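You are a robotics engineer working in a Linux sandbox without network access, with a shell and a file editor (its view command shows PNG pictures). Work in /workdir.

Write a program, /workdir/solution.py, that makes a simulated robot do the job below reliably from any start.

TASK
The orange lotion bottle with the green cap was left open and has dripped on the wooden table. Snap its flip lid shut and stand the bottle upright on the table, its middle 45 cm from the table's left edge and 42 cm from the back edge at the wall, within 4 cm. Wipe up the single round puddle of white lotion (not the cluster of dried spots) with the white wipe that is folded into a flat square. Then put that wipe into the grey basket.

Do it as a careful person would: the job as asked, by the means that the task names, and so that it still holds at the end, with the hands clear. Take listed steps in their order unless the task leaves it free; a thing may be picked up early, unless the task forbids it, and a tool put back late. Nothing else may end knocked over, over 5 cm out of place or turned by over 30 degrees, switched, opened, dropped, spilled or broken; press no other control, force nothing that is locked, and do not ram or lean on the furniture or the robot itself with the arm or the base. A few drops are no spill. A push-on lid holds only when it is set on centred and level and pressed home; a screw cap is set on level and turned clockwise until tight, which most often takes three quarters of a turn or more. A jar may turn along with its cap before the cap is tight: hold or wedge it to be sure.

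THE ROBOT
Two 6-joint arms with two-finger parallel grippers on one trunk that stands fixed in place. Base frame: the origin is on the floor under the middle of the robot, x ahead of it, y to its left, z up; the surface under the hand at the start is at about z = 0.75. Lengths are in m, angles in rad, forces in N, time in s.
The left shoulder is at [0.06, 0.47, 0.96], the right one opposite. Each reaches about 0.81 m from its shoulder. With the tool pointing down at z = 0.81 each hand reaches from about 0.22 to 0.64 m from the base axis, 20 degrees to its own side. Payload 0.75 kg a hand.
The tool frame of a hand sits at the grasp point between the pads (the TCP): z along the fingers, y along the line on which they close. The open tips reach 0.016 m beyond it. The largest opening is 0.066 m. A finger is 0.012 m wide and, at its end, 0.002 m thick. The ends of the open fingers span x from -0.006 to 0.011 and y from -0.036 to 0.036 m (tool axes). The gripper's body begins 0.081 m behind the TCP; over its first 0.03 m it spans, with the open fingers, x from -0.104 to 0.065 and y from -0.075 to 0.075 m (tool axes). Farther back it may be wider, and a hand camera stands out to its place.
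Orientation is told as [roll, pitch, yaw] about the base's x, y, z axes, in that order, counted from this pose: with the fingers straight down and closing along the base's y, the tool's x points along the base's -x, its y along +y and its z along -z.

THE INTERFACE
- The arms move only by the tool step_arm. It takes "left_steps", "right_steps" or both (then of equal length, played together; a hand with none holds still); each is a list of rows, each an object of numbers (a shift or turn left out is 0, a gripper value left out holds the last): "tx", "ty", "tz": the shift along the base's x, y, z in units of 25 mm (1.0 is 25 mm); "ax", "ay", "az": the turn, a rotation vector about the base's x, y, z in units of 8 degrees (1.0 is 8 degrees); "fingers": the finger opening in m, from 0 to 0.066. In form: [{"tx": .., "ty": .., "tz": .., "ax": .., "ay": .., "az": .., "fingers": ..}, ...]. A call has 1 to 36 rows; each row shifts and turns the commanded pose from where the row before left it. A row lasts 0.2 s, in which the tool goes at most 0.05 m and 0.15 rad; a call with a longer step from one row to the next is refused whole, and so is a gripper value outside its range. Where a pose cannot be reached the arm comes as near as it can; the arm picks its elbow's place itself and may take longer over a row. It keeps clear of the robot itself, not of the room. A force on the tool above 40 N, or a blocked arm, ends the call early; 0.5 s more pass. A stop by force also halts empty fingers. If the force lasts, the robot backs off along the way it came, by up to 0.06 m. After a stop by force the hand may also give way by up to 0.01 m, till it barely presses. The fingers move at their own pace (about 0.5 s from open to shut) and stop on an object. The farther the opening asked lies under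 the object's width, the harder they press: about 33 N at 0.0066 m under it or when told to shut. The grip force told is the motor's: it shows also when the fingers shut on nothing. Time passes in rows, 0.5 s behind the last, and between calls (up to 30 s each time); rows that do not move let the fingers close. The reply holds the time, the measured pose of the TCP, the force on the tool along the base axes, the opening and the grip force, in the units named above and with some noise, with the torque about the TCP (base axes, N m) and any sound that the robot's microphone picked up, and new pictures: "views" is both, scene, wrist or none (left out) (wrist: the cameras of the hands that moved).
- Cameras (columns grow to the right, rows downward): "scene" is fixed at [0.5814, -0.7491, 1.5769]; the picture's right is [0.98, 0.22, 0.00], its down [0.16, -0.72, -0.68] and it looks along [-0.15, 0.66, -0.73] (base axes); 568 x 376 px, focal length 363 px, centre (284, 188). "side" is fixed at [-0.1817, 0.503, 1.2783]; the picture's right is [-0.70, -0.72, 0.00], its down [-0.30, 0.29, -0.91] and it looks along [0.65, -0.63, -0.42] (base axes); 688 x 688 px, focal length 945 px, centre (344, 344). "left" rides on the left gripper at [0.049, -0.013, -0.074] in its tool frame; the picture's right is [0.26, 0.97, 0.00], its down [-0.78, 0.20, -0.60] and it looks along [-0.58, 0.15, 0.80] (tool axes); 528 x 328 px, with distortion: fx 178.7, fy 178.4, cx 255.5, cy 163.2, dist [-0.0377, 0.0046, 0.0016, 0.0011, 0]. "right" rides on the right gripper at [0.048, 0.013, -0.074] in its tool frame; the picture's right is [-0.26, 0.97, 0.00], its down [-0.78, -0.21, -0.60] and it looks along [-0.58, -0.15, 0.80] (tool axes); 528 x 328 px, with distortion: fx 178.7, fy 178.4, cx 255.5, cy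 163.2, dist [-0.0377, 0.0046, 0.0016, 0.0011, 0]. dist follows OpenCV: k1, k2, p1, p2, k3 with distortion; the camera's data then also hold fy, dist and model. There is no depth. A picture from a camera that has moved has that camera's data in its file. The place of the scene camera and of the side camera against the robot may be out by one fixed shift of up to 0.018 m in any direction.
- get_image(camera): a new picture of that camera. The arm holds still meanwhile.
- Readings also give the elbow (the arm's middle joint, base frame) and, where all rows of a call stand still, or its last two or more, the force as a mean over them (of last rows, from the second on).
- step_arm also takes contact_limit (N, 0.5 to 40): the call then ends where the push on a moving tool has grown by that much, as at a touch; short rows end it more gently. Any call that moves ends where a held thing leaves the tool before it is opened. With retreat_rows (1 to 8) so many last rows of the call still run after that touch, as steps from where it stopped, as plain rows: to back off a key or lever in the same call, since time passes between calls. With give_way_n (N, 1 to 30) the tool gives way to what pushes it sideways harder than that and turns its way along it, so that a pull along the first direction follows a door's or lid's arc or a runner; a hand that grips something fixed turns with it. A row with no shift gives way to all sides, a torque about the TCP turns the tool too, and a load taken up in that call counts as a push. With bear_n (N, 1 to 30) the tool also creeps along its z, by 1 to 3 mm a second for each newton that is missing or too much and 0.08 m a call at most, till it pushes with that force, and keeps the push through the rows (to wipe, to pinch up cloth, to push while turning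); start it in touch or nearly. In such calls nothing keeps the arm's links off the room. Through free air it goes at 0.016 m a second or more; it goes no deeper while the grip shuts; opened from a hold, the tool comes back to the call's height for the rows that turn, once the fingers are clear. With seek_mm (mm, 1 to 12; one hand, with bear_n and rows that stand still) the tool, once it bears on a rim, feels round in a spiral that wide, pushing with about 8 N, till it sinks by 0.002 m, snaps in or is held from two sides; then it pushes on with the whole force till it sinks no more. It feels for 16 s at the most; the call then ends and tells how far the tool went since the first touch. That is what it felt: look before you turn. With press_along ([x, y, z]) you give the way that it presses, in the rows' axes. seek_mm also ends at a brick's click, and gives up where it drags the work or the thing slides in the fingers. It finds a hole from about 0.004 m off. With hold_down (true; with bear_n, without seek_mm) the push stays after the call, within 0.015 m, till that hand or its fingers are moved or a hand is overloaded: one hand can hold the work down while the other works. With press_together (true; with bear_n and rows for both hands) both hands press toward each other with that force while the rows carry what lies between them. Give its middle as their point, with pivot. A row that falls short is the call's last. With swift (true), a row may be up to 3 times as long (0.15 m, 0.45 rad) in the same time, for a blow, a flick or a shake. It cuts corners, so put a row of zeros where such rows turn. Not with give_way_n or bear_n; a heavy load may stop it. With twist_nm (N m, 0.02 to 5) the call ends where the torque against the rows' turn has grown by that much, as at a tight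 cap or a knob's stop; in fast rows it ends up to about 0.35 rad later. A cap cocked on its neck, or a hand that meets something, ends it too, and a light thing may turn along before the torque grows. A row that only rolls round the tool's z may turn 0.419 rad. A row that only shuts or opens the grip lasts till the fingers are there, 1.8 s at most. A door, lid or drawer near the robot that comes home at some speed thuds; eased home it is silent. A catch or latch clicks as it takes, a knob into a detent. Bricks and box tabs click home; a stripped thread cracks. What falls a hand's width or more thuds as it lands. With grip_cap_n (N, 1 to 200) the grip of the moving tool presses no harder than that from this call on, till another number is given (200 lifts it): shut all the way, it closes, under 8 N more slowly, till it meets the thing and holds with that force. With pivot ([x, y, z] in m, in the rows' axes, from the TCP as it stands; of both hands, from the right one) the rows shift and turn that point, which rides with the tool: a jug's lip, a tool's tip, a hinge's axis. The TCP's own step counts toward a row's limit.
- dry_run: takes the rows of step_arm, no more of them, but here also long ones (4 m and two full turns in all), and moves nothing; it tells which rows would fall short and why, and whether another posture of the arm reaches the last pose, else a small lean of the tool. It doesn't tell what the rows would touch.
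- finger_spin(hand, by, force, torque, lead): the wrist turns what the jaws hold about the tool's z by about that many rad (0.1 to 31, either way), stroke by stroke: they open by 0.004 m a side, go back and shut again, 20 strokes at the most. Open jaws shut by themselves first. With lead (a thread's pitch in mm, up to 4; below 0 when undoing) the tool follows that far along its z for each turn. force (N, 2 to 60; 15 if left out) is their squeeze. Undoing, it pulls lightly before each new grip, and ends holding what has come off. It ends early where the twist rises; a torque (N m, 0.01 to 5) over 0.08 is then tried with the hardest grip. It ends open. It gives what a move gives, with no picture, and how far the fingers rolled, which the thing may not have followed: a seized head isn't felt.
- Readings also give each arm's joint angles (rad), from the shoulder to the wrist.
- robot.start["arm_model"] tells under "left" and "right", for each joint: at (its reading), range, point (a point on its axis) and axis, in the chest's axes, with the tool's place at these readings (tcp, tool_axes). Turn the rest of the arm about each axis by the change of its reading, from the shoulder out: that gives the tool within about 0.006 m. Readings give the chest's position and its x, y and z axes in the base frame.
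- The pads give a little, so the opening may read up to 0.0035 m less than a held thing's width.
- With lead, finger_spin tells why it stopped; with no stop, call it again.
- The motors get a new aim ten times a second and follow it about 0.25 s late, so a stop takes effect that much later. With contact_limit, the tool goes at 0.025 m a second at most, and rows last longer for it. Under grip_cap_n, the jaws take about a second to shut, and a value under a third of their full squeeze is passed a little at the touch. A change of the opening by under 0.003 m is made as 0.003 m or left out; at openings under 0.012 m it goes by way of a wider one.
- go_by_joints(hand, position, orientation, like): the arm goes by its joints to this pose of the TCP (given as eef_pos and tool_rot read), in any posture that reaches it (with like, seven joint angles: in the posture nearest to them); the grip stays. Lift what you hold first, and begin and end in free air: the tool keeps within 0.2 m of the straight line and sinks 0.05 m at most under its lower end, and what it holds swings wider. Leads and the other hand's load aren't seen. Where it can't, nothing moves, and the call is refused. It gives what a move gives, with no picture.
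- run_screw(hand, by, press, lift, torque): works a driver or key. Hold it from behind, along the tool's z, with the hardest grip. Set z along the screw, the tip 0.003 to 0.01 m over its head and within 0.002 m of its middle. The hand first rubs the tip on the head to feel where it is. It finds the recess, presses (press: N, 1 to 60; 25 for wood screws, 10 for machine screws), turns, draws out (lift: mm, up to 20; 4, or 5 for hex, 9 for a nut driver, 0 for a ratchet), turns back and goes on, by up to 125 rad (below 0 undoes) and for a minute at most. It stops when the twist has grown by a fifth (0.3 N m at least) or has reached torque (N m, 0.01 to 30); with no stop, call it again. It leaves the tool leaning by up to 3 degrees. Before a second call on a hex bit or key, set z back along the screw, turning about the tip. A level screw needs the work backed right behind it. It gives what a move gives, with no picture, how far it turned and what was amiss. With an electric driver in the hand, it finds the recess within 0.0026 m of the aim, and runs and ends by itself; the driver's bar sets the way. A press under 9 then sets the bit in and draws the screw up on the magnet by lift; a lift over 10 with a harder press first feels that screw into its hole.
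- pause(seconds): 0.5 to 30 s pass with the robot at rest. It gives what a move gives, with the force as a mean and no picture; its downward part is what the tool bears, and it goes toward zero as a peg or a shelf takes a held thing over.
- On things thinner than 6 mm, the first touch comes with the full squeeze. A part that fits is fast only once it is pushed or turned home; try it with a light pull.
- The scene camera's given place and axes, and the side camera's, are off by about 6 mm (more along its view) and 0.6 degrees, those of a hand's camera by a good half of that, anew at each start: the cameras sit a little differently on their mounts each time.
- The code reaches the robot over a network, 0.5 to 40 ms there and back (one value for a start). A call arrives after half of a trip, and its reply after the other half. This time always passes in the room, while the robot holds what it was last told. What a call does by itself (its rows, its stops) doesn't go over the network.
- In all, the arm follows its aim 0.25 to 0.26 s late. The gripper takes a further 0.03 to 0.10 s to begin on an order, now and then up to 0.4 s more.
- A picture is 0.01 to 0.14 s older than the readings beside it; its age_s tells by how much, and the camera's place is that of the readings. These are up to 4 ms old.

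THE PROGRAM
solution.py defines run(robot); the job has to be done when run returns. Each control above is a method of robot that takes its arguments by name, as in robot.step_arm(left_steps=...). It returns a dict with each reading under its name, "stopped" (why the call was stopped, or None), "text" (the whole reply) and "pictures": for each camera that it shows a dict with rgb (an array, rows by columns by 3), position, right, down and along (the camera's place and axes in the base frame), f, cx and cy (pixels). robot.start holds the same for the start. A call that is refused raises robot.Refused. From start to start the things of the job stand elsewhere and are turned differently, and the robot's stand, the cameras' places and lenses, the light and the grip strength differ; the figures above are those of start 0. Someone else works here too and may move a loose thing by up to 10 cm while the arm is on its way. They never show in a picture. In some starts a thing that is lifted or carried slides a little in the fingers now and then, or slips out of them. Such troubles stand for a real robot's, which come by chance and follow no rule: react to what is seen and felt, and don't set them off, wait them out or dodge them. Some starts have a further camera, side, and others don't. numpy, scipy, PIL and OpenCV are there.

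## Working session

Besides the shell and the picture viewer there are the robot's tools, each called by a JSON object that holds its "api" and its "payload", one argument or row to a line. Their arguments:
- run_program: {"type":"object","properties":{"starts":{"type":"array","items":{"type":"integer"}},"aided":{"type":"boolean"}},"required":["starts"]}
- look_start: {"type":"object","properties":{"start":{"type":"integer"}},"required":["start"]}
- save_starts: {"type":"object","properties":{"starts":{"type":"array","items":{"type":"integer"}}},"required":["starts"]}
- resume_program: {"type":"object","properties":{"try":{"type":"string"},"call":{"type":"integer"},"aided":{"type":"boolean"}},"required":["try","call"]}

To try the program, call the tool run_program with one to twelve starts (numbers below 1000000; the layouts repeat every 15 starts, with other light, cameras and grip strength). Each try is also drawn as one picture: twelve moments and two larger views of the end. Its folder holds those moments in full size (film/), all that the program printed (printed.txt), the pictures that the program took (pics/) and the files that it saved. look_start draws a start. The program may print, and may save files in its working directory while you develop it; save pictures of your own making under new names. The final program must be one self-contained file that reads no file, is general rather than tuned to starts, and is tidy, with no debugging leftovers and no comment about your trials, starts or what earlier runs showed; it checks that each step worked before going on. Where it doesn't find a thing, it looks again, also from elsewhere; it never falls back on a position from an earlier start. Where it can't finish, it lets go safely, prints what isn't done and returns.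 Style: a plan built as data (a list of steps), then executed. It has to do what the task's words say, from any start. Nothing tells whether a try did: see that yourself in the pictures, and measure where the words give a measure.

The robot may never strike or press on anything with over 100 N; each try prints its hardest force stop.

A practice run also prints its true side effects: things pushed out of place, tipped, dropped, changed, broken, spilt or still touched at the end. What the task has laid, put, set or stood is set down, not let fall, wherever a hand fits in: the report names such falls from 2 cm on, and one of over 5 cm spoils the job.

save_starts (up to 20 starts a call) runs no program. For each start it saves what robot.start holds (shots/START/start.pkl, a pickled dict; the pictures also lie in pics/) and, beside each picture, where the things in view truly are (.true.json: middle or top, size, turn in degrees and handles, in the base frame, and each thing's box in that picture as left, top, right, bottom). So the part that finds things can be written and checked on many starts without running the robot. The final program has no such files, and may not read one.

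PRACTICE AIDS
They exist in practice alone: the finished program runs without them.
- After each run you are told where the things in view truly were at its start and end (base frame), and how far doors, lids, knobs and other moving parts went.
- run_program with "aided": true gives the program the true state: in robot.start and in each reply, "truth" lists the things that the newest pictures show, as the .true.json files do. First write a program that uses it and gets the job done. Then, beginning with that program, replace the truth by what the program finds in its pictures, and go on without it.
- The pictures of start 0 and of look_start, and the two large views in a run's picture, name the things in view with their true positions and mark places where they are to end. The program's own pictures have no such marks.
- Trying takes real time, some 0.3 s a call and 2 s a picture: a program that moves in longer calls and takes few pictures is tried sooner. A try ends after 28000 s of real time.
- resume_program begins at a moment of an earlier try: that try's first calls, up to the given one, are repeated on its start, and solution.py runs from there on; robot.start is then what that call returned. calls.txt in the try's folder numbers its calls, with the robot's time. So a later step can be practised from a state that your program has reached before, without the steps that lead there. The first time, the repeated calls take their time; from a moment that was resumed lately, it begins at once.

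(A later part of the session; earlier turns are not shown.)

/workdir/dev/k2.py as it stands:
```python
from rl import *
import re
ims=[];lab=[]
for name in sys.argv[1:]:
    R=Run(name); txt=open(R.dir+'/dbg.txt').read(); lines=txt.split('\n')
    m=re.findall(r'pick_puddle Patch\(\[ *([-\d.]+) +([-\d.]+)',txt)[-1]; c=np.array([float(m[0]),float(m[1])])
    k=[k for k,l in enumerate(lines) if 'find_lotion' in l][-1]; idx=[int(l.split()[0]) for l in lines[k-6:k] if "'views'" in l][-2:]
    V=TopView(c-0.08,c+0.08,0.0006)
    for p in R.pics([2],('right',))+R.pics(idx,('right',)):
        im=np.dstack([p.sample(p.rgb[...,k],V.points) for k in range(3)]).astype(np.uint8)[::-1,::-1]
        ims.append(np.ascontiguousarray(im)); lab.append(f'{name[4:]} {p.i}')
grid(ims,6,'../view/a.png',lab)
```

{"api": "run_program", "payload": {
  "starts": [0,1,2,3,4,6,8,9,10,11,12,14],
  "aided": true
}}

```text
start 0: the program ran to its end; ended at 255 s after 148 calls; force stops 0; side effects: none; picture: runs/018_start0/film.png
truly, at the start (base frame, m): hand lotion flip lid middle [0.344, 0.146, 0.891], turned to 100.0 degrees (shut 0.0, open 150.0); hand lotion bottle middle [0.337, 0.165, 0.809], turned -161.0 degrees; wooden table top [0.498, -0.08, 0.75], turned -90.0 degrees; folded wet wipe middle [0.339, 0.012, 0.752], its own corners [[0.306, 0.05, 0.75], [0.305, 0.05, 0.75], [0.306, 0.049, 0.751], [0.307, 0.05, 0.751]], 27% lying open; plastic basket middle [0.557, -0.286, 0.788], turned -96.0 degrees; hand lotion cap middle [0.337, 0.165, 0.868], turned -161.0 degrees; crumpled wet wipe middle [0.486, -0.21, 0.762], its own corners [[0.425, -0.165, 0.779], [0.448, -0.244, 0.753], [0.516, -0.268, 0.771], [0.516, -0.17, 0.753]], 53% lying open; fresh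 wet wipe middle [0.519, -0.33, 0.76], its own corners [[0.446, -0.303, 0.76], [0.442, -0.34, 0.76], [0.591, -0.356, 0.76], [0.595, -0.319, 0.76]], 66% lying open; pack of wet wipes middle [0.519, -0.331, 0.759]; elbow rub flip lid middle [0.751, 0.221, 0.893], turned to -0.0 degrees (shut 0.0, open 150.0); elbow rub cap middle [0.751, 0.221, 0.88], turned -94.0 degrees; night lotion flip lid middle [0.755, 0.299, 0.893], turned to -0.0 degrees (shut 0.0, open 150.0); night lotion cap middle [0.755, 0.3, 0.88], turned -86.0 degrees
truly, at the end (base frame, m): hand lotion flip lid middle [0.578, 0.099, 0.88], turned to -0.0 degrees (shut 0.0, open 150.0); hand lotion bottle middle [0.578, 0.099, 0.809], turned 124.0 degrees; wooden table top [0.498, -0.08, 0.75], turned -90.0 degrees; folded wet wipe middle [0.597, -0.23, 0.757], its own corners [[0.584, -0.243, 0.753], [0.583, -0.232, 0.754], [0.574, -0.219, 0.753], [0.576, -0.213, 0.756]], 11% lying open; plastic basket middle [0.557, -0.286, 0.788], turned -96.0 degrees; fresh wet wipe middle [0.519, -0.33, 0.76], its own corners [[0.446, -0.303, 0.76], [0.442, -0.34, 0.76], [0.591, -0.356, 0.76], [0.595, -0.319, 0.76]], 66% lying open; pack of wet wipes middle [0.519, -0.331, 0.759]; crumpled wet wipe middle [0.486, -0.21, 0.762], its own corners [[0.425, -0.165, 0.779], [0.448, -0.244, 0.753], [0.516, -0.268, 0.771], [0.516, -0.17, 0.753]], 53% lying open; dish cloth middle [0.493, -0.542, 0.751], its own corners [[0.398, -0.443, 0.751], [0.393, -0.631, 0.751], [0.581, -0.638, 0.751], [0.587, -0.45, 0.751]], 100% lying open; spray bottle trigger middle [0.627, -0.596, 0.975], turned to -0.0 degrees (shut 0.0, open 20.0); hand lotion cap middle [0.578, 0.099, 0.868], turned 124.0 degrees
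truly, parts that move: hand lotion flip lid turns from 0 (shut) to 150 (open) degrees: 100 at the start, -0 to 100.1 on the way, -0 at the end; elbow rub flip lid turns from 0 (shut) to 150 (open) degrees: -0 at the start, -0 to -0 on the way, -0 at the end; night lotion flip lid turns from 0 (shut) to 150 (open) degrees: -0 at the start, -0 to -0 on the way, -0 at the end; spray bottle trigger turns from 0 (shut) to 20 (open) degrees: -0 at the start, -0 to -0 on the way, -0 at the end; foot talc flip lid turns from 0 (shut) to 150 (open) degrees: -0 at the start, -0 to -0 on the way, -0 at the end; aloe gel flip lid turns from 0 (shut) to 150 (open) degrees: -0 at the start, -0 to -0 on the way, -0 at the end; foot balm flip lid turns from 0 (shut) to 150 (open) degrees: -0 at the start, -0 to -0 on the way, -0 at the end
scenario bottle_shift
[29] bring the bottle between the hands: the bottle is no longer where it was
[149] All steps are done.

start 1: the program ran to its end; ended at 230 s after 137 calls; force stops 0; side effects: none; picture: runs/018_start1/film.png
truly, at the start (base frame, m): hand lotion flip lid middle [0.367, 0.093, 0.891], turned to 100.0 degrees (shut 0.0, open 150.0); hand lotion bottle middle [0.38, 0.108, 0.809], turned 138.0 degrees; wooden table top [0.498, -0.13, 0.75], turned -90.0 degrees; folded wet wipe middle [0.339, -0.038, 0.752], its own corners [[0.306, 0.0, 0.75], [0.305, 0.0, 0.75], [0.306, -0.001, 0.751], [0.307, 0.0, 0.751]], 27% lying open; plastic basket middle [0.569, -0.287, 0.788], turned -13.0 degrees; hand lotion cap middle [0.38, 0.108, 0.868], turned 138.0 degrees; crumpled wet wipe middle [0.486, -0.349, 0.762], its own corners [[0.434, -0.405, 0.779], [0.515, -0.39, 0.753], [0.546, -0.326, 0.772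], [0.449, -0.315, 0.753]], 54% lying open; pack of wet wipes middle [0.609, -0.33, 0.759]; fresh wet wipe middle [0.608, -0.33, 0.76], its own corners [[0.573, -0.399, 0.76], [0.61, -0.407, 0.76], [0.643, -0.261, 0.76], [0.606, -0.253, 0.76]], 66% lying open
truly, at the end (base frame, m): hand lotion flip lid middle [0.577, 0.047, 0.88], turned to -0.0 degrees (shut 0.0, open 150.0); hand lotion bottle middle [0.577, 0.047, 0.809], turned 122.0 degrees; wooden table top [0.498, -0.13, 0.75], turned -90.0 degrees; folded wet wipe middle [0.524, -0.186, 0.756], its own corners [[0.493, -0.183, 0.753], [0.512, -0.171, 0.753], [0.522, -0.159, 0.753], [0.535, -0.157, 0.753]], 11% lying open; plastic basket middle [0.569, -0.287, 0.788], turned -13.0 degrees; crumpled wet wipe middle [0.486, -0.349, 0.762], its own corners [[0.434, -0.405, 0.779], [0.515, -0.39, 0.753], [0.546, -0.326, 0.772], [0.449, -0.315, 0.753]], 54% lying open; dish cloth middle [0.493, -0.592, 0.751], its own corners [[0.398, -0.493, 0.751], [0.393, -0.681, 0.751], [0.581, -0.688, 0.751], [0.587, -0.5, 0.751]], 100% lying open; pack of wet wipes middle [0.609, -0.33, 0.759]; fresh wet wipe middle [0.608, -0.33, 0.76], its own corners [[0.573, -0.399, 0.76], [0.61, -0.407, 0.76], [0.643, -0.261, 0.76], [0.606, -0.253, 0.76]], 66% lying open
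truly, parts that move: hand lotion flip lid turns from 0 (shut) to 150 (open) degrees: 100 at the start, -0 to 100.1 on the way, -0 at the end; foot talc flip lid turns from 0 (shut) to 150 (open) degrees: -0 at the start, -0 to -0 on the way, -0 at the end; night lotion flip lid turns from 0 (shut) to 150 (open) degrees: -0 at the start, -0 to -0 on the way, -0 at the end; elbow rub flip lid turns from 0 (shut) to 150 (open) degrees: -0 at the start, -0 to -0 on the way, -0 at the end
scenario wipe_shift
[138] All steps are done.

start 2: the program ran to its end; ended at 277 s after 167 calls; force stops 0; side effects: none; picture: runs/018_start2/film.png
truly, at the start (base frame, m): hand lotion flip lid middle [0.47, 0.085, 0.891], turned to 100.0 degrees (shut 0.0, open 150.0); hand lotion bottle middle [0.45, 0.085, 0.809], turned -90.0 degrees; wooden table top [0.498, -0.13, 0.75], turned -90.0 degrees; folded wet wipe middle [0.339, -0.038, 0.752], its own corners [[0.306, 0.0, 0.75], [0.305, 0.0, 0.75], [0.306, -0.001, 0.751], [0.307, 0.0, 0.751]], 27% lying open; plastic basket middle [0.602, -0.202, 0.788], turned -82.0 degrees; hand lotion cap middle [0.45, 0.085, 0.868], turned -90.0 degrees; crumpled wet wipe middle [0.514, -0.147, 0.762], its own corners [[0.443, -0.118, 0.779], [0.486, -0.188, 0.753], [0.558, -0.195, 0.771], [0.533, -0.1, 0.753]], 54% lying open; fresh wet wipe middle [0.576, -0.254, 0.76], its own corners [[0.499, -0.246, 0.76], [0.504, -0.283, 0.76], [0.653, -0.261, 0.76], [0.647, -0.224, 0.76]], 66% lying open; pack of wet wipes middle [0.576, -0.255, 0.759]; elbow rub flip lid middle [0.751, 0.171, 0.893], turned to -0.0 degrees (shut 0.0, open 150.0); elbow rub cap middle [0.751, 0.171, 0.88], turned -94.0 degrees
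truly, at the end (base frame, m): hand lotion flip lid middle [0.573, 0.049, 0.88], turned to -0.0 degrees (shut 0.0, open 150.0); hand lotion bottle middle [0.573, 0.049, 0.809], turned -59.0 degrees; wooden table top [0.498, -0.13, 0.75], turned -90.0 degrees; folded wet wipe middle [0.602, -0.16, 0.757], its own corners [[0.599, -0.15, 0.753], [0.584, -0.148, 0.761], [0.585, -0.14, 0.761], [0.589, -0.133, 0.759]], 10% lying open; plastic basket middle [0.602, -0.202, 0.788], turned -82.0 degrees; dish cloth middle [0.493, -0.592, 0.751], its own corners [[0.398, -0.493, 0.751], [0.393, -0.681, 0.751], [0.581, -0.688, 0.751], [0.587, -0.5, 0.751]], 100% lying open; fresh wet wipe middle [0.576, -0.254, 0.76], its own corners [[0.499, -0.246, 0.76], [0.504, -0.283, 0.76], [0.653, -0.261, 0.76], [0.647, -0.224, 0.76]], 66% lying open; pack of wet wipes middle [0.576, -0.255, 0.759]; crumpled wet wipe middle [0.514, -0.147, 0.762], its own corners [[0.443, -0.117, 0.778], [0.486, -0.189, 0.753], [0.566, -0.194, 0.773], [0.533, -0.1, 0.753]], 55% lying open
truly, parts that move: hand lotion flip lid turns from 0 (shut) to 150 (open) degrees: 100 at the start, -0 to 100 on the way, -0 at the end; elbow rub flip lid turns from 0 (shut) to 150 (open) degrees: -0 at the start, -0 to -0 on the way, -0 at the end; foot talc flip lid turns from 0 (shut) to 150 (open) degrees: -0 at the start, -0 to -0 on the way, -0 at the end; night lotion flip lid turns from 0 (shut) to 150 (open) degrees: -0 at the start, -0 to -0 on the way, -0 at the end; spray bottle trigger turns from 0 (shut) to 20 (open) degrees: -0 at the start, -0 to -0 on the way, -0 at the end; aloe gel flip lid turns from 0 (shut) to 150 (open) degrees: -0 at the start, -0 to -0 on the way, -0 at the end; foot balm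 flip lid turns from 0 (shut) to 150 (open) degrees: -0 at the start, -0 to -0 on the way, -0 at the end
scenario basket_shift
[168] All steps are done.

start 3: the program ran to its end; ended at 312 s after 193 calls; force stops 0; side effects: none; picture: runs/018_start3/film.png
truly, at the start (base frame, m): hand lotion flip lid middle [0.371, 0.033, 0.891], turned to 100.0 degrees (shut 0.0, open 150.0); hand lotion bottle middle [0.371, 0.013, 0.809], turned 1.0 degrees; wooden table top [0.497, -0.18, 0.75], turned -90.0 degrees; folded wet wipe middle [0.339, -0.088, 0.752], its own corners [[0.306, -0.05, 0.75], [0.305, -0.05, 0.75], [0.306, -0.051, 0.751], [0.307, -0.051, 0.751]], 27% lying open; plastic basket middle [0.556, -0.242, 0.788], turned -165.0 degrees; hand lotion cap middle [0.371, 0.013, 0.868], turned 1.0 degrees; fresh wet wipe middle [0.501, -0.223, 0.76], its own corners [[0.499, -0.145, 0.76], [0.463, -0.155, 0.76], [0.503, -0.3, 0.76], [0.539, -0.29, 0.76]], 66% lying open; pack of wet wipes middle [0.5, -0.223, 0.759]; crumpled wet wipe middle [0.6, -0.148, 0.762], its own corners [[0.62, -0.074, 0.779], [0.555, -0.125, 0.753], [0.558, -0.197, 0.772], [0.648, -0.161, 0.753]], 54% lying open
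truly, at the end (base frame, m): hand lotion flip lid middle [0.576, 0.01, 0.88], turned to -0.0 degrees (shut 0.0, open 150.0); hand lotion bottle middle [0.576, 0.011, 0.809], turned -22.0 degrees; wooden table top [0.497, -0.18, 0.75], turned -90.0 degrees; folded wet wipe middle [0.634, -0.286, 0.757], its own corners [[0.627, -0.275, 0.753], [0.617, -0.279, 0.754], [0.597, -0.28, 0.753], [0.605, -0.28, 0.771]], 7% lying open; plastic basket middle [0.556, -0.242, 0.788], turned -165.0 degrees; fresh wet wipe middle [0.501, -0.223, 0.76], its own corners [[0.499, -0.145, 0.76], [0.463, -0.155, 0.76], [0.503, -0.3, 0.76], [0.539, -0.29, 0.76]], 66% lying open; pack of wet wipes middle [0.5, -0.223, 0.759]
truly, parts that move: hand lotion flip lid turns from 0 (shut) to 150 (open) degrees: 100 at the start, -0 to 100 on the way, -0 at the end; foot talc flip lid turns from 0 (shut) to 150 (open) degrees: -0 at the start, -0 to -0 on the way, -0 at the end; night lotion flip lid turns from 0 (shut) to 150 (open) degrees: -0 at the start, -0 to -0 on the way, -0 at the end; elbow rub flip lid turns from 0 (shut) to 150 (open) degrees: -0 at the start, -0 to -0 on the way, -0 at the end; aloe gel flip lid turns from 0 (shut) to 150 (open) degrees: -0 at the start, -0 to -0 on the way, -0 at the end; spray bottle trigger turns from 0 (shut) to 20 (open) degrees: -0 at the start, -0 to -0 on the way, -0 at the end
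scenario wipe_lost_wiping
[93] INJECT
[96] wipe up the puddle: the wipe is not in the fingers
[151] put the wipe into the basket: the wipe is not to be seen in the basket
[166] put the wipe into the basket: the wipe is not to be seen on the table
[171] put the wipe into the basket: the wipe is not to be seen in the basket
[176] put the wipe into the basket: the wipe is not to be seen in the basket
[191] put the wipe into the basket: the wipe is not to be seen on the table
[194] Not done: put the wipe into the basket; take the hands away; see that the bottle is still at its place

start 4: the program ran to its end; ended at 331 s after 182 calls; force stops 1, the hardest at 40 N; side effects: none; picture: runs/018_start4/film.png
truly, at the start (base frame, m): hand lotion flip lid middle [0.484, 0.124, 0.891], turned to 100.0 degrees (shut 0.0, open 150.0); hand lotion bottle middle [0.465, 0.117, 0.809], turned -69.0 degrees; wooden table top [0.498, -0.08, 0.75], turned -90.0 degrees; folded wet wipe middle [0.339, 0.012, 0.752], its own corners [[0.306, 0.05, 0.75], [0.305, 0.05, 0.75], [0.306, 0.049, 0.751], [0.307, 0.05, 0.751]], 27% lying open; plastic basket middle [0.653, -0.189, 0.788], turned -57.0 degrees; hand lotion cap middle [0.465, 0.117, 0.868], turned -69.0 degrees; crumpled wet wipe middle [0.55, -0.175, 0.762], its own corners [[0.474, -0.178, 0.779], [0.542, -0.224, 0.753], [0.61, -0.201, 0.771], [0.548, -0.125, 0.753]], 54% lying open; elbow rub flip lid middle [0.751, 0.221, 0.893], turned to -0.0 degrees (shut 0.0, open 150.0); elbow rub cap middle [0.751, 0.221, 0.88], turned -94.0 degrees; fresh wet wipe middle [0.65, -0.247, 0.76], its own corners [[0.577, -0.272, 0.76], [0.597, -0.303, 0.76], [0.724, -0.222, 0.76], [0.703, -0.191,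 0.76]], 67% lying open; pack of wet wipes middle [0.651, -0.248, 0.759]; night lotion flip lid middle [0.755, 0.299, 0.893], turned to -0.0 degrees (shut 0.0, open 150.0); night lotion cap middle [0.755, 0.3, 0.88], turned -86.0 degrees
truly, at the end (base frame, m): hand lotion flip lid middle [0.57, 0.096, 0.88], turned to -0.0 degrees (shut 0.0, open 150.0); hand lotion bottle middle [0.57, 0.097, 0.809], turned -55.0 degrees; wooden table top [0.498, -0.08, 0.75], turned -90.0 degrees; folded wet wipe middle [0.563, -0.235, 0.767], its own corners [[0.559, -0.237, 0.765], [0.567, -0.227, 0.763], [0.576, -0.217, 0.76], [0.568, -0.215, 0.757]], 4% lying open; plastic basket middle [0.653, -0.189, 0.788], turned -57.0 degrees; dish cloth middle [0.493, -0.542, 0.751], its own corners [[0.398, -0.443, 0.751], [0.393, -0.631, 0.751], [0.581, -0.638, 0.751], [0.587, -0.45, 0.751]], 100% lying open; spray bottle trigger middle [0.627, -0.596, 0.975], turned to -0.0 degrees (shut 0.0, open 20.0); crumpled wet wipe middle [0.55, -0.175, 0.762], its own corners [[0.474, -0.178, 0.779], [0.542, -0.222, 0.753], [0.61, -0.201, 0.771], [0.548, -0.125, 0.753]], 54% lying open
truly, parts that move: hand lotion flip lid turns from 0 (shut) to 150 (open) degrees: 100 at the start, -0 to 100.1 on the way, -0 at the end; elbow rub flip lid turns from 0 (shut) to 150 (open) degrees: -0 at the start, -0 to -0 on the way, -0 at the end; night lotion flip lid turns from 0 (shut) to 150 (open) degrees: -0 at the start, -0 to -0 on the way, -0 at the end; spray bottle trigger turns from 0 (shut) to 20 (open) degrees: -0 at the start, -0 to -0 on the way, -0 at the end; foot talc flip lid turns from 0 (shut) to 150 (open) degrees: -0 at the start, -0 to -0 on the way, -0 at the end; aloe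 gel flip lid turns from 0 (shut) to 150 (open) degrees: -0 at the start, -0 to -0 on the way, -0 at the end
scenario wipe_lost_carry
[110] INJECT
[112] wipe up the puddle: the wipe is not in the fingers
[183] All steps are done.

start 6: the program ran to its end; ended at 281 s after 194 calls; force stops 1, the hardest at 40 N; side effects: none; picture: runs/018_start6/film.png
truly, at the start (base frame, m): hand lotion flip lid middle [0.37, 0.099, 0.891], turned to 100.0 degrees (shut 0.0, open 150.0); hand lotion bottle middle [0.371, 0.079, 0.809], turned 2.0 degrees; wooden table top [0.498, -0.13, 0.75], turned -90.0 degrees; folded wet wipe middle [0.339, -0.038, 0.752], its own corners [[0.306, 0.0, 0.75], [0.305, 0.0, 0.75], [0.306, -0.001, 0.751], [0.307, 0.0, 0.751]], 27% lying open; plastic basket middle [0.66, -0.251, 0.788], turned -98.0 degrees; hand lotion cap middle [0.371, 0.079, 0.868], turned 2.0 degrees; crumpled wet wipe middle [0.591, -0.174, 0.762], its own corners [[0.531, -0.127, 0.779], [0.552, -0.206, 0.753], [0.62, -0.232, 0.772], [0.622, -0.134, 0.753]], 53% lying open; fresh wet wipe middle [0.621, -0.294, 0.76], its own corners [[0.549, -0.265, 0.76], [0.544, -0.302, 0.76], [0.692, -0.322, 0.76], [0.697, -0.285, 0.76]], 66% lying open; pack of wet wipes middle [0.621, -0.295, 0.759]
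truly, at the end (base frame, m): hand lotion flip lid middle [0.565, 0.049, 0.88], turned to -0.0 degrees (shut 0.0, open 150.0); hand lotion bottle middle [0.565, 0.049, 0.809], turned -61.0 degrees; wooden table top [0.498, -0.13, 0.75], turned -90.0 degrees; folded wet wipe middle [0.336, -0.044, 0.754], its own corners [[0.325, -0.06, 0.75], [0.33, -0.049, 0.751], [0.324, -0.039, 0.75], [0.324, -0.016, 0.755]], 10% lying open; plastic basket middle [0.66, -0.251, 0.788], turned -98.0 degrees; dish cloth middle [0.493, -0.592, 0.751], its own corners [[0.398, -0.493, 0.751], [0.393, -0.681, 0.751], [0.581, -0.688, 0.751], [0.587, -0.5, 0.751]], 100% lying open; fresh wet wipe middle [0.621, -0.294, 0.76], its own corners [[0.549, -0.265, 0.76], [0.544, -0.302, 0.76], [0.692, -0.322, 0.76], [0.697, -0.285, 0.76]], 66% lying open; pack of wet wipes middle [0.621, -0.295, 0.759]
truly, parts that move: hand lotion flip lid turns from 0 (shut) to 150 (open) degrees: 100 at the start, -0 to 102.7 on the way, -0 at the end; night lotion flip lid turns from 0 (shut) to 150 (open) degrees: -0 at the start, -0 to -0 on the way, -0 at the end; elbow rub flip lid turns from 0 (shut) to 150 (open) degrees: -0 at the start, -0 to -0 on the way, -0 at the end; foot talc flip lid turns from 0 (shut) to 150 (open) degrees: -0 at the start, -0 to -0 on the way, -0 at the end
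scenario bottle_slide1
[38] INJECT
[118] wipe up the puddle: there is still lotion on the table
[132] wipe up the puddle: there is still lotion on the table
[146] wipe up the puddle: there is still lotion on the table
[161] wipe up the puddle: there is still lotion on the table
[175] wipe up the puddle: there is still lotion on the table
[190] wipe up the puddle: there is still lotion on the table
[195] Not done: wipe up the puddle; put the wipe into the basket; take the hands away; see that the bottle is still at its place

start 8: the program ran to its end; ended at 235 s after 136 calls; force stops 0; side effects: none; picture: runs/018_start8/film.png
truly, at the start (base frame, m): hand lotion flip lid middle [0.482, 0.016, 0.891], turned to 100.0 degrees (shut 0.0, open 150.0); hand lotion bottle middle [0.494, 0.032, 0.809], turned 142.0 degrees; wooden table top [0.498, -0.18, 0.75], turned -90.0 degrees; folded wet wipe middle [0.339, -0.088, 0.752], its own corners [[0.306, -0.05, 0.75], [0.305, -0.05, 0.75], [0.306, -0.051, 0.751], [0.307, -0.05, 0.751]], 27% lying open; plastic basket middle [0.623, -0.259, 0.788], turned 77.0 degrees; hand lotion cap middle [0.494, 0.032, 0.868], turned 142.0 degrees; pack of wet wipes middle [0.666, -0.219, 0.759]; fresh wet wipe middle [0.666, -0.22, 0.76], its own corners [[0.735, -0.255, 0.76], [0.744, -0.219, 0.76], [0.597, -0.185, 0.76], [0.589, -0.222, 0.76]], 66% lying open
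truly, at the end (base frame, m): hand lotion flip lid middle [0.579, 0.0, 0.88], turned to -0.0 degrees (shut 0.0, open 150.0); hand lotion bottle middle [0.578, -0.001, 0.809], turned 138.0 degrees; wooden table top [0.498, -0.18, 0.75], turned -90.0 degrees; folded wet wipe middle [0.499, -0.3, 0.756], its own corners [[0.495, -0.288, 0.753], [0.494, -0.279, 0.753], [0.498, -0.272, 0.753], [0.507, -0.272, 0.753]], 12% lying open; plastic basket middle [0.623, -0.259, 0.788], turned 77.0 degrees
truly, parts that move: hand lotion flip lid turns from 0 (shut) to 150 (open) degrees: 100 at the start, -0 to 100 on the way, -0 at the end; foot talc flip lid turns from 0 (shut) to 150 (open) degrees: -0 at the start, -0 to -0 on the way, -0 at the end; night lotion flip lid turns from 0 (shut) to 150 (open) degrees: -0 at the start, -0 to -0 on the way, -0 at the end; elbow rub flip lid turns from 0 (shut) to 150 (open) degrees: -0 at the start, -0 to -0 on the way, -0 at the end; aloe gel flip lid turns from 0 (shut) to 150 (open) degrees: -0 at the start, -0 to -0 on the way, -0 at the end; spray bottle trigger turns from 0 (shut) to 20 (open) degrees: -0 at the start, -0 to -0 on the way, -0 at the end
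scenario bottle_slide2
[65] INJECT
[137] All steps are done.

start 9: the program ran to its end; ended at 275 s after 169 calls; force stops 0; side effects: none; picture: runs/018_start9/film.png
truly, at the start (base frame, m): hand lotion flip lid middle [0.425, 0.15, 0.891], turned to 100.0 degrees (shut 0.0, open 150.0); hand lotion bottle middle [0.414, 0.133, 0.809], turned -34.0 degrees; wooden table top [0.498, -0.13, 0.75], turned -90.0 degrees; folded wet wipe middle [0.339, -0.038, 0.752], its own corners [[0.306, 0.0, 0.75], [0.305, 0.0, 0.75], [0.306, -0.001, 0.751], [0.307, 0.0, 0.751]], 27% lying open; plastic basket middle [0.565, -0.202, 0.788], turned -17.0 degrees; hand lotion cap middle [0.414, 0.133, 0.868], turned -34.0 degrees; crumpled wet wipe middle [0.478, -0.258, 0.762], its own corners [[0.422, -0.31, 0.779], [0.503, -0.301, 0.753], [0.539, -0.239, 0.771], [0.444, -0.221, 0.753]], 53% lying open; pack of wet wipes middle [0.602, -0.248, 0.759]; fresh wet wipe middle [0.601, -0.248, 0.76], its own corners [[0.561, -0.314, 0.76], [0.597, -0.325, 0.76], [0.64, -0.181, 0.76], [0.605, -0.171, 0.76]], 67% lying open; elbow rub flip lid middle [0.751, 0.171, 0.893], turned to -0.0 degrees (shut 0.0, open 150.0); night lotion flip lid middle [0.755, 0.249, 0.893], turned to -0.0 degrees (shut 0.0, open 150.0); elbow rub cap middle [0.751, 0.171, 0.88], turned -94.0 degrees; night lotion cap middle [0.755, 0.25, 0.88], turned -86.0 degrees
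truly, at the end (base frame, m): hand lotion flip lid middle [0.581, 0.056, 0.88], turned to -0.0 degrees (shut 0.0, open 150.0); hand lotion bottle middle [0.582, 0.056, 0.809], turned -57.0 degrees; wooden table top [0.498, -0.13, 0.75], turned -90.0 degrees; folded wet wipe middle [0.525, -0.139, 0.757], its own corners [[0.513, -0.155, 0.753], [0.504, -0.141, 0.754], [0.498, -0.131, 0.753], [0.503, -0.12, 0.755]], 13% lying open; plastic basket middle [0.565, -0.202, 0.788], turned -17.0 degrees; crumpled wet wipe middle [0.478, -0.258, 0.762], its own corners [[0.422, -0.31, 0.779], [0.503, -0.301, 0.753], [0.539, -0.239, 0.771], [0.444, -0.221, 0.753]], 53% lying open; dish cloth middle [0.493, -0.592, 0.751], its own corners [[0.398, -0.493, 0.751], [0.393, -0.681, 0.751], [0.581, -0.688, 0.751], [0.587, -0.5, 0.751]], 100% lying open; fresh wet wipe middle [0.601, -0.248, 0.76], its own corners [[0.561, -0.314, 0.76], [0.597, -0.325, 0.76], [0.64, -0.181, 0.76], [0.605, -0.171, 0.76]], 67% lying open; pack of wet wipes middle [0.602, -0.248, 0.759]
truly, parts that move: hand lotion flip lid turns from 0 (shut) to 150 (open) degrees: 100 at the start, -0 to 100.1 on the way, -0 at the end; elbow rub flip lid turns from 0 (shut) to 150 (open) degrees: -0 at the start, -0 to -0 on the way, -0 at the end; night lotion flip lid turns from 0 (shut) to 150 (open) degrees: -0 at the start, -0 to -0 on the way, -0 at the end; foot talc flip lid turns from 0 (shut) to 150 (open) degrees: -0 at the start, -0 to -0 on the way, -0 at the end; spray bottle trigger turns from 0 (shut) to 20 (open) degrees: -0 at the start, -0 to -0 on the way, -0 at the end
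scenario bottle_out1
[38] INJECT
[42] bring the bottle between the hands: the left hand was stopped on its way
[170] All steps are done.

start 10: the program ran to its end; ended at 259 s after 158 calls; force stops 0; side effects: none; picture: runs/018_start10/film.png
truly, at the start (base frame, m): hand lotion flip lid middle [0.299, 0.068, 0.891], turned to 100.0 degrees (shut 0.0, open 150.0); hand lotion bottle middle [0.319, 0.066, 0.809], turned 85.0 degrees; wooden table top [0.497, -0.13, 0.75], turned -90.0 degrees; folded wet wipe middle [0.339, -0.038, 0.752], its own corners [[0.306, 0.0, 0.75], [0.305, 0.0, 0.75], [0.306, -0.001, 0.751], [0.307, -0.001, 0.751]], 27% lying open; plastic basket middle [0.506, -0.286, 0.788], turned -175.0 degrees; hand lotion cap middle [0.319, 0.066, 0.868], turned 85.0 degrees; fresh wet wipe middle [0.455, -0.257, 0.76], its own corners [[0.467, -0.181, 0.76], [0.43, -0.184, 0.76], [0.444, -0.334, 0.76], [0.481, -0.33, 0.76]], 66% lying open; pack of wet wipes middle [0.454, -0.258, 0.759]; crumpled wet wipe middle [0.566, -0.201, 0.762], its own corners [[0.598, -0.132, 0.779], [0.525, -0.171, 0.753], [0.516, -0.242, 0.771], [0.611, -0.222, 0.753]], 54% lying open; elbow rub flip lid middle [0.751, 0.171, 0.893], turned to -0.0 degrees (shut 0.0, open 150.0); elbow rub cap middle [0.751, 0.171, 0.88], turned -94.0 degrees
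truly, at the end (base frame, m): hand lotion flip lid middle [0.577, 0.048, 0.88], turned to -0.0 degrees (shut 0.0, open 150.0); hand lotion bottle middle [0.576, 0.047, 0.809], turned 119.0 degrees; wooden table top [0.497, -0.13, 0.75], turned -90.0 degrees; folded wet wipe middle [0.582, -0.385, 0.758], its own corners [[0.56, -0.388, 0.753], [0.572, -0.371, 0.753], [0.573, -0.366, 0.753], [0.585, -0.354, 0.753]], 10% lying open; plastic basket middle [0.506, -0.286, 0.788], turned -175.0 degrees; fresh wet wipe middle [0.455, -0.257, 0.76], its own corners [[0.467, -0.181, 0.76], [0.43, -0.184, 0.76], [0.444, -0.334, 0.76], [0.481, -0.33, 0.76]], 66% lying open; pack of wet wipes middle [0.454, -0.258, 0.759]; dish cloth middle [0.493, -0.592, 0.751], its own corners [[0.398, -0.493, 0.751], [0.393, -0.681, 0.751], [0.581, -0.688, 0.751], [0.587, -0.5, 0.751]], 100% lying open; crumpled wet wipe middle [0.566, -0.201, 0.762], its own corners [[0.598, -0.132, 0.779], [0.525, -0.171, 0.753], [0.516, -0.242, 0.771], [0.611, -0.222, 0.753]], 54% lying open
truly, parts that move: hand lotion flip lid turns from 0 (shut) to 150 (open) degrees: 100 at the start, -0 to 100.1 on the way, -0 at the end; elbow rub flip lid turns from 0 (shut) to 150 (open) degrees: -0 at the start, -0 to -0 on the way, -0 at the end; night lotion flip lid turns from 0 (shut) to 150 (open) degrees: -0 at the start, -0 to -0 on the way, -0 at the end; foot talc flip lid turns from 0 (shut) to 150 (open) degrees: -0 at the start, -0 to -0 on the way, -0 at the end; aloe gel flip lid turns from 0 (shut) to 150 (open) degrees: -0 at the start, -0 to -0 on the way, -0 at the end; spray bottle trigger turns from 0 (shut) to 20 (open) degrees: -0 at the start, -0 to -0 on the way, -0 at the end; foot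 balm flip lid turns from 0 (shut) to 150 (open) degrees: -0 at the start, -0 to -0 on the way, -0 at the end
scenario goal_shift
[159] All steps are done.

start 11: the program ran to its end; ended at 248 s after 140 calls; force stops 0; side effects: none; picture: runs/018_start11/film.png
truly, at the start (base frame, m): hand lotion flip lid middle [0.458, 0.17, 0.891], turned to 100.0 degrees (shut 0.0, open 150.0); hand lotion bottle middle [0.476, 0.179, 0.809], turned 115.0 degrees; wooden table top [0.497, -0.08, 0.75], turned -90.0 degrees; folded wet wipe middle [0.339, 0.012, 0.752], its own corners [[0.306, 0.05, 0.75], [0.305, 0.05, 0.75], [0.306, 0.049, 0.751], [0.307, 0.049, 0.751]], 27% lying open; plastic basket middle [0.545, -0.179, 0.788], turned -11.0 degrees; hand lotion cap middle [0.476, 0.179, 0.868], turned 115.0 degrees; crumpled wet wipe middle [0.464, -0.244, 0.762], its own corners [[0.414, -0.302, 0.779], [0.494, -0.284, 0.753], [0.523, -0.218, 0.772], [0.426, -0.211, 0.753]], 55% lying open
truly, at the end (base frame, m): hand lotion flip lid middle [0.572, 0.101, 0.88], turned to -0.0 degrees (shut 0.0, open 150.0); hand lotion bottle middle [0.572, 0.101, 0.809], turned 125.0 degrees; wooden table top [0.497, -0.08, 0.75], turned -90.0 degrees; folded wet wipe middle [0.498, -0.099, 0.757], its own corners [[0.487, -0.108, 0.753], [0.482, -0.101, 0.753], [0.473, -0.095, 0.753], [0.471, -0.086, 0.754]], 12% lying open; plastic basket middle [0.545, -0.179, 0.788], turned -11.0 degrees; crumpled wet wipe middle [0.464, -0.244, 0.762], its own corners [[0.414, -0.302, 0.779], [0.494, -0.284, 0.753], [0.523, -0.218, 0.772], [0.426, -0.211, 0.753]], 55% lying open; dish cloth middle [0.493, -0.542, 0.751], its own corners [[0.398,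 -0.443, 0.751], [0.393, -0.631, 0.751], [0.581, -0.638, 0.751], [0.587, -0.45, 0.751]], 100% lying open; spray bottle trigger middle [0.627, -0.596, 0.975], turned to -0.0 degrees (shut 0.0, open 20.0); fresh wet wipe middle [0.586, -0.221, 0.76], its own corners [[0.554, -0.291, 0.76], [0.59, -0.298, 0.76], [0.618, -0.15, 0.76], [0.581, -0.144, 0.76]], 66% lying open; pack of wet wipes middle [0.587, -0.221, 0.759]
truly, parts that move: hand lotion flip lid turns from 0 (shut) to 150 (open) degrees: 100 at the start, -0 to 100 on the way, -0 at the end; spray bottle trigger turns from 0 (shut) to 20 (open) degrees: -0 at the start, -0 to -0 on the way, -0 at the end; elbow rub flip lid turns from 0 (shut) to 150 (open) degrees: -0 at the start, -0 to -0 on the way, -0 at the end; night lotion flip lid turns from 0 (shut) to 150 (open) degrees: -0 at the start, -0 to -0 on the way, -0 at the end; foot talc flip lid turns from 0 (shut) to 150 (open) degrees: -0 at the start, -0 to -0 on the way, -0 at the end
scenario no_press
[50] INJECT
[51] snap the bottle's lid shut: injected: sweep broken off
[141] All steps are done.

start 12: the program ran to its end; ended at 288 s after 176 calls; force stops 0; side effects: none; picture: runs/018_start12/film.png
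truly, at the start (base frame, m): hand lotion flip lid middle [0.514, 0.132, 0.891], turned to 100.0 degrees (shut 0.0, open 150.0); hand lotion bottle middle [0.515, 0.112, 0.809], turned 3.0 degrees; wooden table top [0.497, -0.13, 0.75], turned -90.0 degrees; folded wet wipe middle [0.339, -0.038, 0.752], its own corners [[0.306, 0.0, 0.75], [0.305, 0.0, 0.75], [0.306, -0.001, 0.751], [0.307, -0.001, 0.751]], 27% lying open; plastic basket middle [0.63, -0.226, 0.788], turned 101.0 degrees; hand lotion cap middle [0.515, 0.112, 0.868], turned 3.0 degrees
truly, at the end (base frame, m): hand lotion flip lid middle [0.574, 0.046, 0.88], turned to -0.0 degrees (shut 0.0, open 150.0); hand lotion bottle middle [0.574, 0.046, 0.809], turned -61.0 degrees; wooden table top [0.497, -0.13, 0.75], turned -90.0 degrees; folded wet wipe middle [0.522, -0.286, 0.757], its own corners [[0.507, -0.284, 0.753], [0.514, -0.27, 0.754], [0.514, -0.264, 0.753], [0.518, -0.261, 0.753]], 11% lying open; plastic basket middle [0.63, -0.226, 0.788], turned 101.0 degrees; dish cloth middle [0.493, -0.592, 0.751], its own corners [[0.398, -0.493, 0.751], [0.393, -0.681, 0.751], [0.581, -0.688, 0.751], [0.587, -0.5, 0.751]], 100% lying open
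truly, parts that move: hand lotion flip lid turns from 0 (shut) to 150 (open) degrees: 100 at the start, -0 to 100.1 on the way, -0 at the end; foot talc flip lid turns from 0 (shut) to 150 (open) degrees: -0 at the start, -0 to -0 on the way, -0 at the end; night lotion flip lid turns from 0 (shut) to 150 (open) degrees: -0 at the start, -0 to -0 on the way, -0 at the end; elbow rub flip lid turns from 0 (shut) to 150 (open) degrees: -0 at the start, -0 to -0 on the way, -0 at the end; aloe gel flip lid turns from 0 (shut) to 150 (open) degrees: -0 at the start, -0 to -0 on the way, -0 at the end; spray bottle trigger turns from 0 (shut) to 20 (open) degrees: -0 at the start, -0 to -0 on the way, -0 at the end
scenario bottle_out2
[71] INJECT
[75] stand the bottle at its place: the left hand was stopped on its way
[177] All steps are done.

start 14: the program ran to its end; ended at 149 s after 91 calls; force stops 0; side effects: wipe folded was laid on the spill, not wiped over it; picture: runs/018_start14/film.png
truly, at the start (base frame, m): hand lotion flip lid middle [0.386, 0.166, 0.891], turned to 100.0 degrees (shut 0.0, open 150.0); hand lotion bottle middle [0.37, 0.154, 0.809], turned -54.0 degrees; wooden table top [0.498, -0.08, 0.75], turned -90.0 degrees; folded wet wipe middle [0.339, 0.012, 0.752], its own corners [[0.306, 0.05, 0.75], [0.305, 0.05, 0.75], [0.306, 0.049, 0.751], [0.307, 0.05, 0.751]], 27% lying open; plastic basket middle [0.68, -0.225, 0.788], turned 53.0 degrees; hand lotion cap middle [0.37, 0.154, 0.868], turned -54.0 degrees; elbow rub flip lid middle [0.751, 0.221, 0.893], turned to -0.0 degrees (shut 0.0, open 150.0); elbow rub cap middle [0.751, 0.221, 0.88], turned -94.0 degrees; night lotion flip lid middle [0.755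, 0.299, 0.893], turned to -0.0 degrees (shut 0.0, open 150.0); night lotion cap middle [0.755, 0.3, 0.88], turned -86.0 degrees; elbow rub bottle middle [0.751, 0.221, 0.815], turned -94.0 degrees
truly, at the end (base frame, m): hand lotion flip lid middle [0.577, 0.099, 0.88], turned to -0.0 degrees (shut 0.0, open 150.0); hand lotion bottle middle [0.577, 0.099, 0.809], turned -53.0 degrees; wooden table top [0.498, -0.08, 0.75], turned -90.0 degrees; folded wet wipe middle [0.335, 0.009, 0.754], its own corners [[0.302, 0.022, 0.75], [0.303, 0.022, 0.751], [0.304, 0.022, 0.751], [0.309, 0.025, 0.752]], 16% lying open; plastic basket middle [0.68, -0.225, 0.788], turned 53.0 degrees; dish cloth middle [0.493, -0.542, 0.751], its own corners [[0.398, -0.443, 0.751], [0.393, -0.631, 0.751], [0.581, -0.638, 0.751], [0.587, -0.45, 0.751]], 100% lying open
truly, parts that move: hand lotion flip lid turns from 0 (shut) to 150 (open) degrees: 100 at the start, -0 to 100 on the way, -0 at the end; elbow rub flip lid turns from 0 (shut) to 150 (open) degrees: -0 at the start, -0 to -0 on the way, -0 at the end; night lotion flip lid turns from 0 (shut) to 150 (open) degrees: -0 at the start, -0 to -0 on the way, -0 at the end; spray bottle trigger turns from 0 (shut) to 20 (open) degrees: -0 at the start, -0 to -0 on the way, -0 at the end; foot talc flip lid turns from 0 (shut) to 150 (open) degrees: -0 at the start, -0 to -0 on the way, -0 at the end
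scenario give_up
[86] wipe up the puddle: injected: no way
[92] Not done: wipe up the puddle; put the wipe into the basket; take the hands away; see that the bottle is still at its place
```

```bash
cd /workdir/dev; grep -n "find_lotion" ../runs/018_start6/dbg.txt; sed -n '118,150p' ../runs/018_start6/dbg.txt | cut -c1-150; python k2.py 018_start6 018_start3 018_start4 018_start9
```

```text
140:   -> find_lotion 78 pts
159:   -> find_lotion 66 pts
178:   -> find_lotion 62 pts
198:   -> find_lotion 45 pts
217:   -> find_lotion 38 pts
237:   -> find_lotion 32 pts
96 r t=149 n=4 [ 259.4 -112.7  836.9] tilt 8.8 yaw 43.5 roll -0.0 q [-9. 41. 16.] F [6.9, 12.0, -5.2] w 0.0025 8.3   ## bottle [0.565, 0.049, 0.809] -
97 r t=150 n=2 [ 255.7 -115.2  833.4] tilt 8.9 yaw 43.8 roll 0.1 q [-9. 40. 16.] F [3.8, 4.4, 2.1] w 0.0025 8.6   ## bottle [0.565, 0.049, 0.809] -61.
98 r t=151 n=6 [ 253.4 -118.3  780.5] tilt 8.3 yaw 43.4 roll 0.2 q [-10.  32.  17.] F [-0.5, 0.6, 6.3] w 0.0025 8.5   ## bottle [0.565, 0.049, 0.809] 
99 r t=152 n=1 [ 253.7 -117.9  774.8] tilt 7.5 yaw 43.5 roll -0.1 q [-10.  32.  17.] F [-5.9, -9.5, 4.6] w 0.0025 8.4   ## bottle [0.565, 0.049, 0.809
100 r t=154 n=7 [ 255.3 -117.9  767.7] tilt 7.3 yaw 43.4 roll -0.1 q [-10.  31.  17.] F [-5.4, -8.1, 7.1] w 0.0025 8.1 {'bear_n': 3} ["right hand out 
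101 r t=154 n=15 [ 255.2 -118.   767.3] tilt 7.3 yaw 43.4 roll -0.1 q [-10.  31.  17.] F [-5.3, -8.6, 6.3] w 0.0025 8.4 {'bear_n': 3} ["right hand out
102 r t=156 n=3 [ 271.4 -112.6  767.6] tilt 8.0 yaw 43.4 roll 0.1 q [-9. 32. 15.] F [-7.1, -12.2, 9.1] w 0.0025 8.7 {'bear_n': 3}  ## bottle [0.565, 0
103 r t=159 n=15 [ 293.  -221.3  767.5] tilt 10.7 yaw 43.1 roll -0.1 q [-8. 19.  2.] F [4.7, 14.7, 12.3] w 0.0028 8.2 {'bear_n': 3}  ## bottle [0.565,
104 r t=163 n=15 [ 302.3 -116.3  766.9] tilt 8.0 yaw 43.4 roll 0.3 q [-8. 33. 10.] F [-5.5, -13.5, 9.3] w 0.0025 8.3 {'bear_n': 3}  ## bottle [0.565, 
105 r t=166 n=15 [ 307.1 -220.8  767.7] tilt 10.8 yaw 43.2 roll -0.1 q [-6. 19. -2.] F [4.2, 15.8, 13.7] w 0.0028 8.6 {'bear_n': 3}  ## bottle [0.565,
106 r t=170 n=15 [ 288.1 -116.4  766.8] tilt 8.0 yaw 43.8 roll -0.2 q [-9. 32. 12.] F [-4.4, -13.4, 8.6] w 0.0025 7.9 {'bear_n': 3}  ## bottle [0.565,
107 r t=173 n=15 [ 279.  -221.1  767.4] tilt 10.8 yaw 43.2 roll -0.4 q [-10.  17.   6.] F [3.1, 16.1, 11.8] w 0.0028 8.4 {'bear_n': 3}  ## bottle [0.5
108 r t=174 n=15 [ 272.6 -226.4  767.2] tilt 10.8 yaw 42.7 roll -0.6 q [-12.  17.   8.] F [12.9, 10.1, 11.8] w 0.0025 8.4 {'bear_n': 3} ["right hand o
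109 r t=175 n=4 [ 272.4 -225.8  767.9] tilt 10.9 yaw 42.8 roll -0.6 q [-12.  17.   8.] F [13.0, 8.2, 12.4] w 0.0025 7.9 {'bear_n': 3} ["right hand out
110 r t=176 n=14 [ 272.4 -225.8  767.9] tilt 10.9 yaw 42.8 roll -0.6 q [-12.  17.   8.] F [11.8, 8.8, 12.2] w 0.0025 8.8 {'bear_n': 3} ["right hand ou
111 r t=177 n=4 [ 275.3 -235.   767.2] tilt 10.3 yaw 43.2 roll -0.5 q [-10.  17.   4.] F [3.7, 15.2, 11.2] w 0.0028 8.3 {'bear_n': 3}  ## bottle [0.56
112 r t=180 n=15 [ 286.2 -187.4  767.3] tilt 8.5 yaw 43.0 roll -0.4 q [-9. 24.  8.] F [-2.1, -0.2, 0.2] w 0.0025 7.9 {'bear_n': 3} ['stopped in row 12
113 r t=181 n=7 [ 286.7 -187.2  824.6] tilt 7.6 yaw 43.6 roll -0.2 q [-7. 36.  5.] F [-0.8, 0.6, -10.2] w 0.0025 7.7   ## bottle [0.565, 0.049, 0.809]
114 r t=183 n=5 [ 351.  -292.8  894. ] tilt 8.7 yaw 45.2 roll 0.5 q [ -1.  47. -23.] F [1.1, 1.3, -9.7] w 0.0025 7.8   ## bottle [0.565, 0.049, 0.809]
115 r t=184 n=1 [ 350.9 -293.3  893.9] tilt 8.6 yaw 45.1 roll 0.6 q [ -1.  47. -23.] F [0.8, 2.7, -9.0] w 0.0025 8.8 {'views': 'wrist'}  ## bottle [0.
116 r t=186 n=8 [275.7 -31.2 888.7] tilt 8.8 yaw 10.3 roll -1.8 q [-14.  65.  55.] F [-5.0, -14.3, -0.1] w 0.0025 8.1   ## bottle [0.565, 0.049, 0.809
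117 r t=186 n=1 [275.9 -29.7 888.9] tilt 8.7 yaw 10.3 roll -1.8 q [-14.  65.  55.] F [-2.7, -10.0, 1.3] w 0.0025 7.9 {'views': 'wrist'}  ## bottle [0.
   -> find_lotion 78 pts
!!!! wipe up the puddle: there is still lotion on the table
==== getting clear
==== wipe up the puddle
   -> easiest reach the puddle 1 0.03 [0.03] 0.0s
118 r t=188 n=6 [ 250.5 -146.1  825.9] tilt 7.4 yaw 46.1 roll 0.8 q [-7. 37. 10.] F [6.1, 12.3, -6.1] w 0.0025 8.2   ## bottle [0.565, 0.049, 0.809] -
119 r t=190 n=5 [ 251.6 -149.8  780.8] tilt 8.4 yaw 46.5 roll 0.1 q [-9. 28. 11.] F [2.9, 2.2, 6.1] w 0.0025 8.4   ## bottle [0.565, 0.049, 0.809] -61
120 r t=192 n=7 [ 250.3 -152.6  769.7] tilt 7.6 yaw 46.4 roll -0.1 q [-9. 27. 12.] F [-2.2, -5.6, 6.5] w 0.0025 8.1 {'bear_n': 3}  ## bottle [0.565, 0
121 r t=192 n=9 [ 250.6 -152.3  768.7] tilt 7.7 yaw 46.4 roll -0.1 q [-9. 27. 12.] F [-3.3, -4.4, 5.9] w 0.0025 8.4 {'bear_n': 3} ["right hand out of 
122 r t=193 n=3 [ 250.8 -151.9  768.1] tilt 7.8 yaw 46.4 roll -0.1 q [-9. 27. 12.] F [-4.3, -4.9, 7.4] w 0.0025 8.4 {'bear_n': 3} ["right hand out of 
123 r t=194 n=9 [ 250.6 -152.2  767.3] tilt 7.7 yaw 46.4 roll -0.1 q [-9. 27. 12.] F [-3.0, -4.3, 5.6] w 0.0025 8.6 {'bear_n': 3} ["right hand out of 
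```

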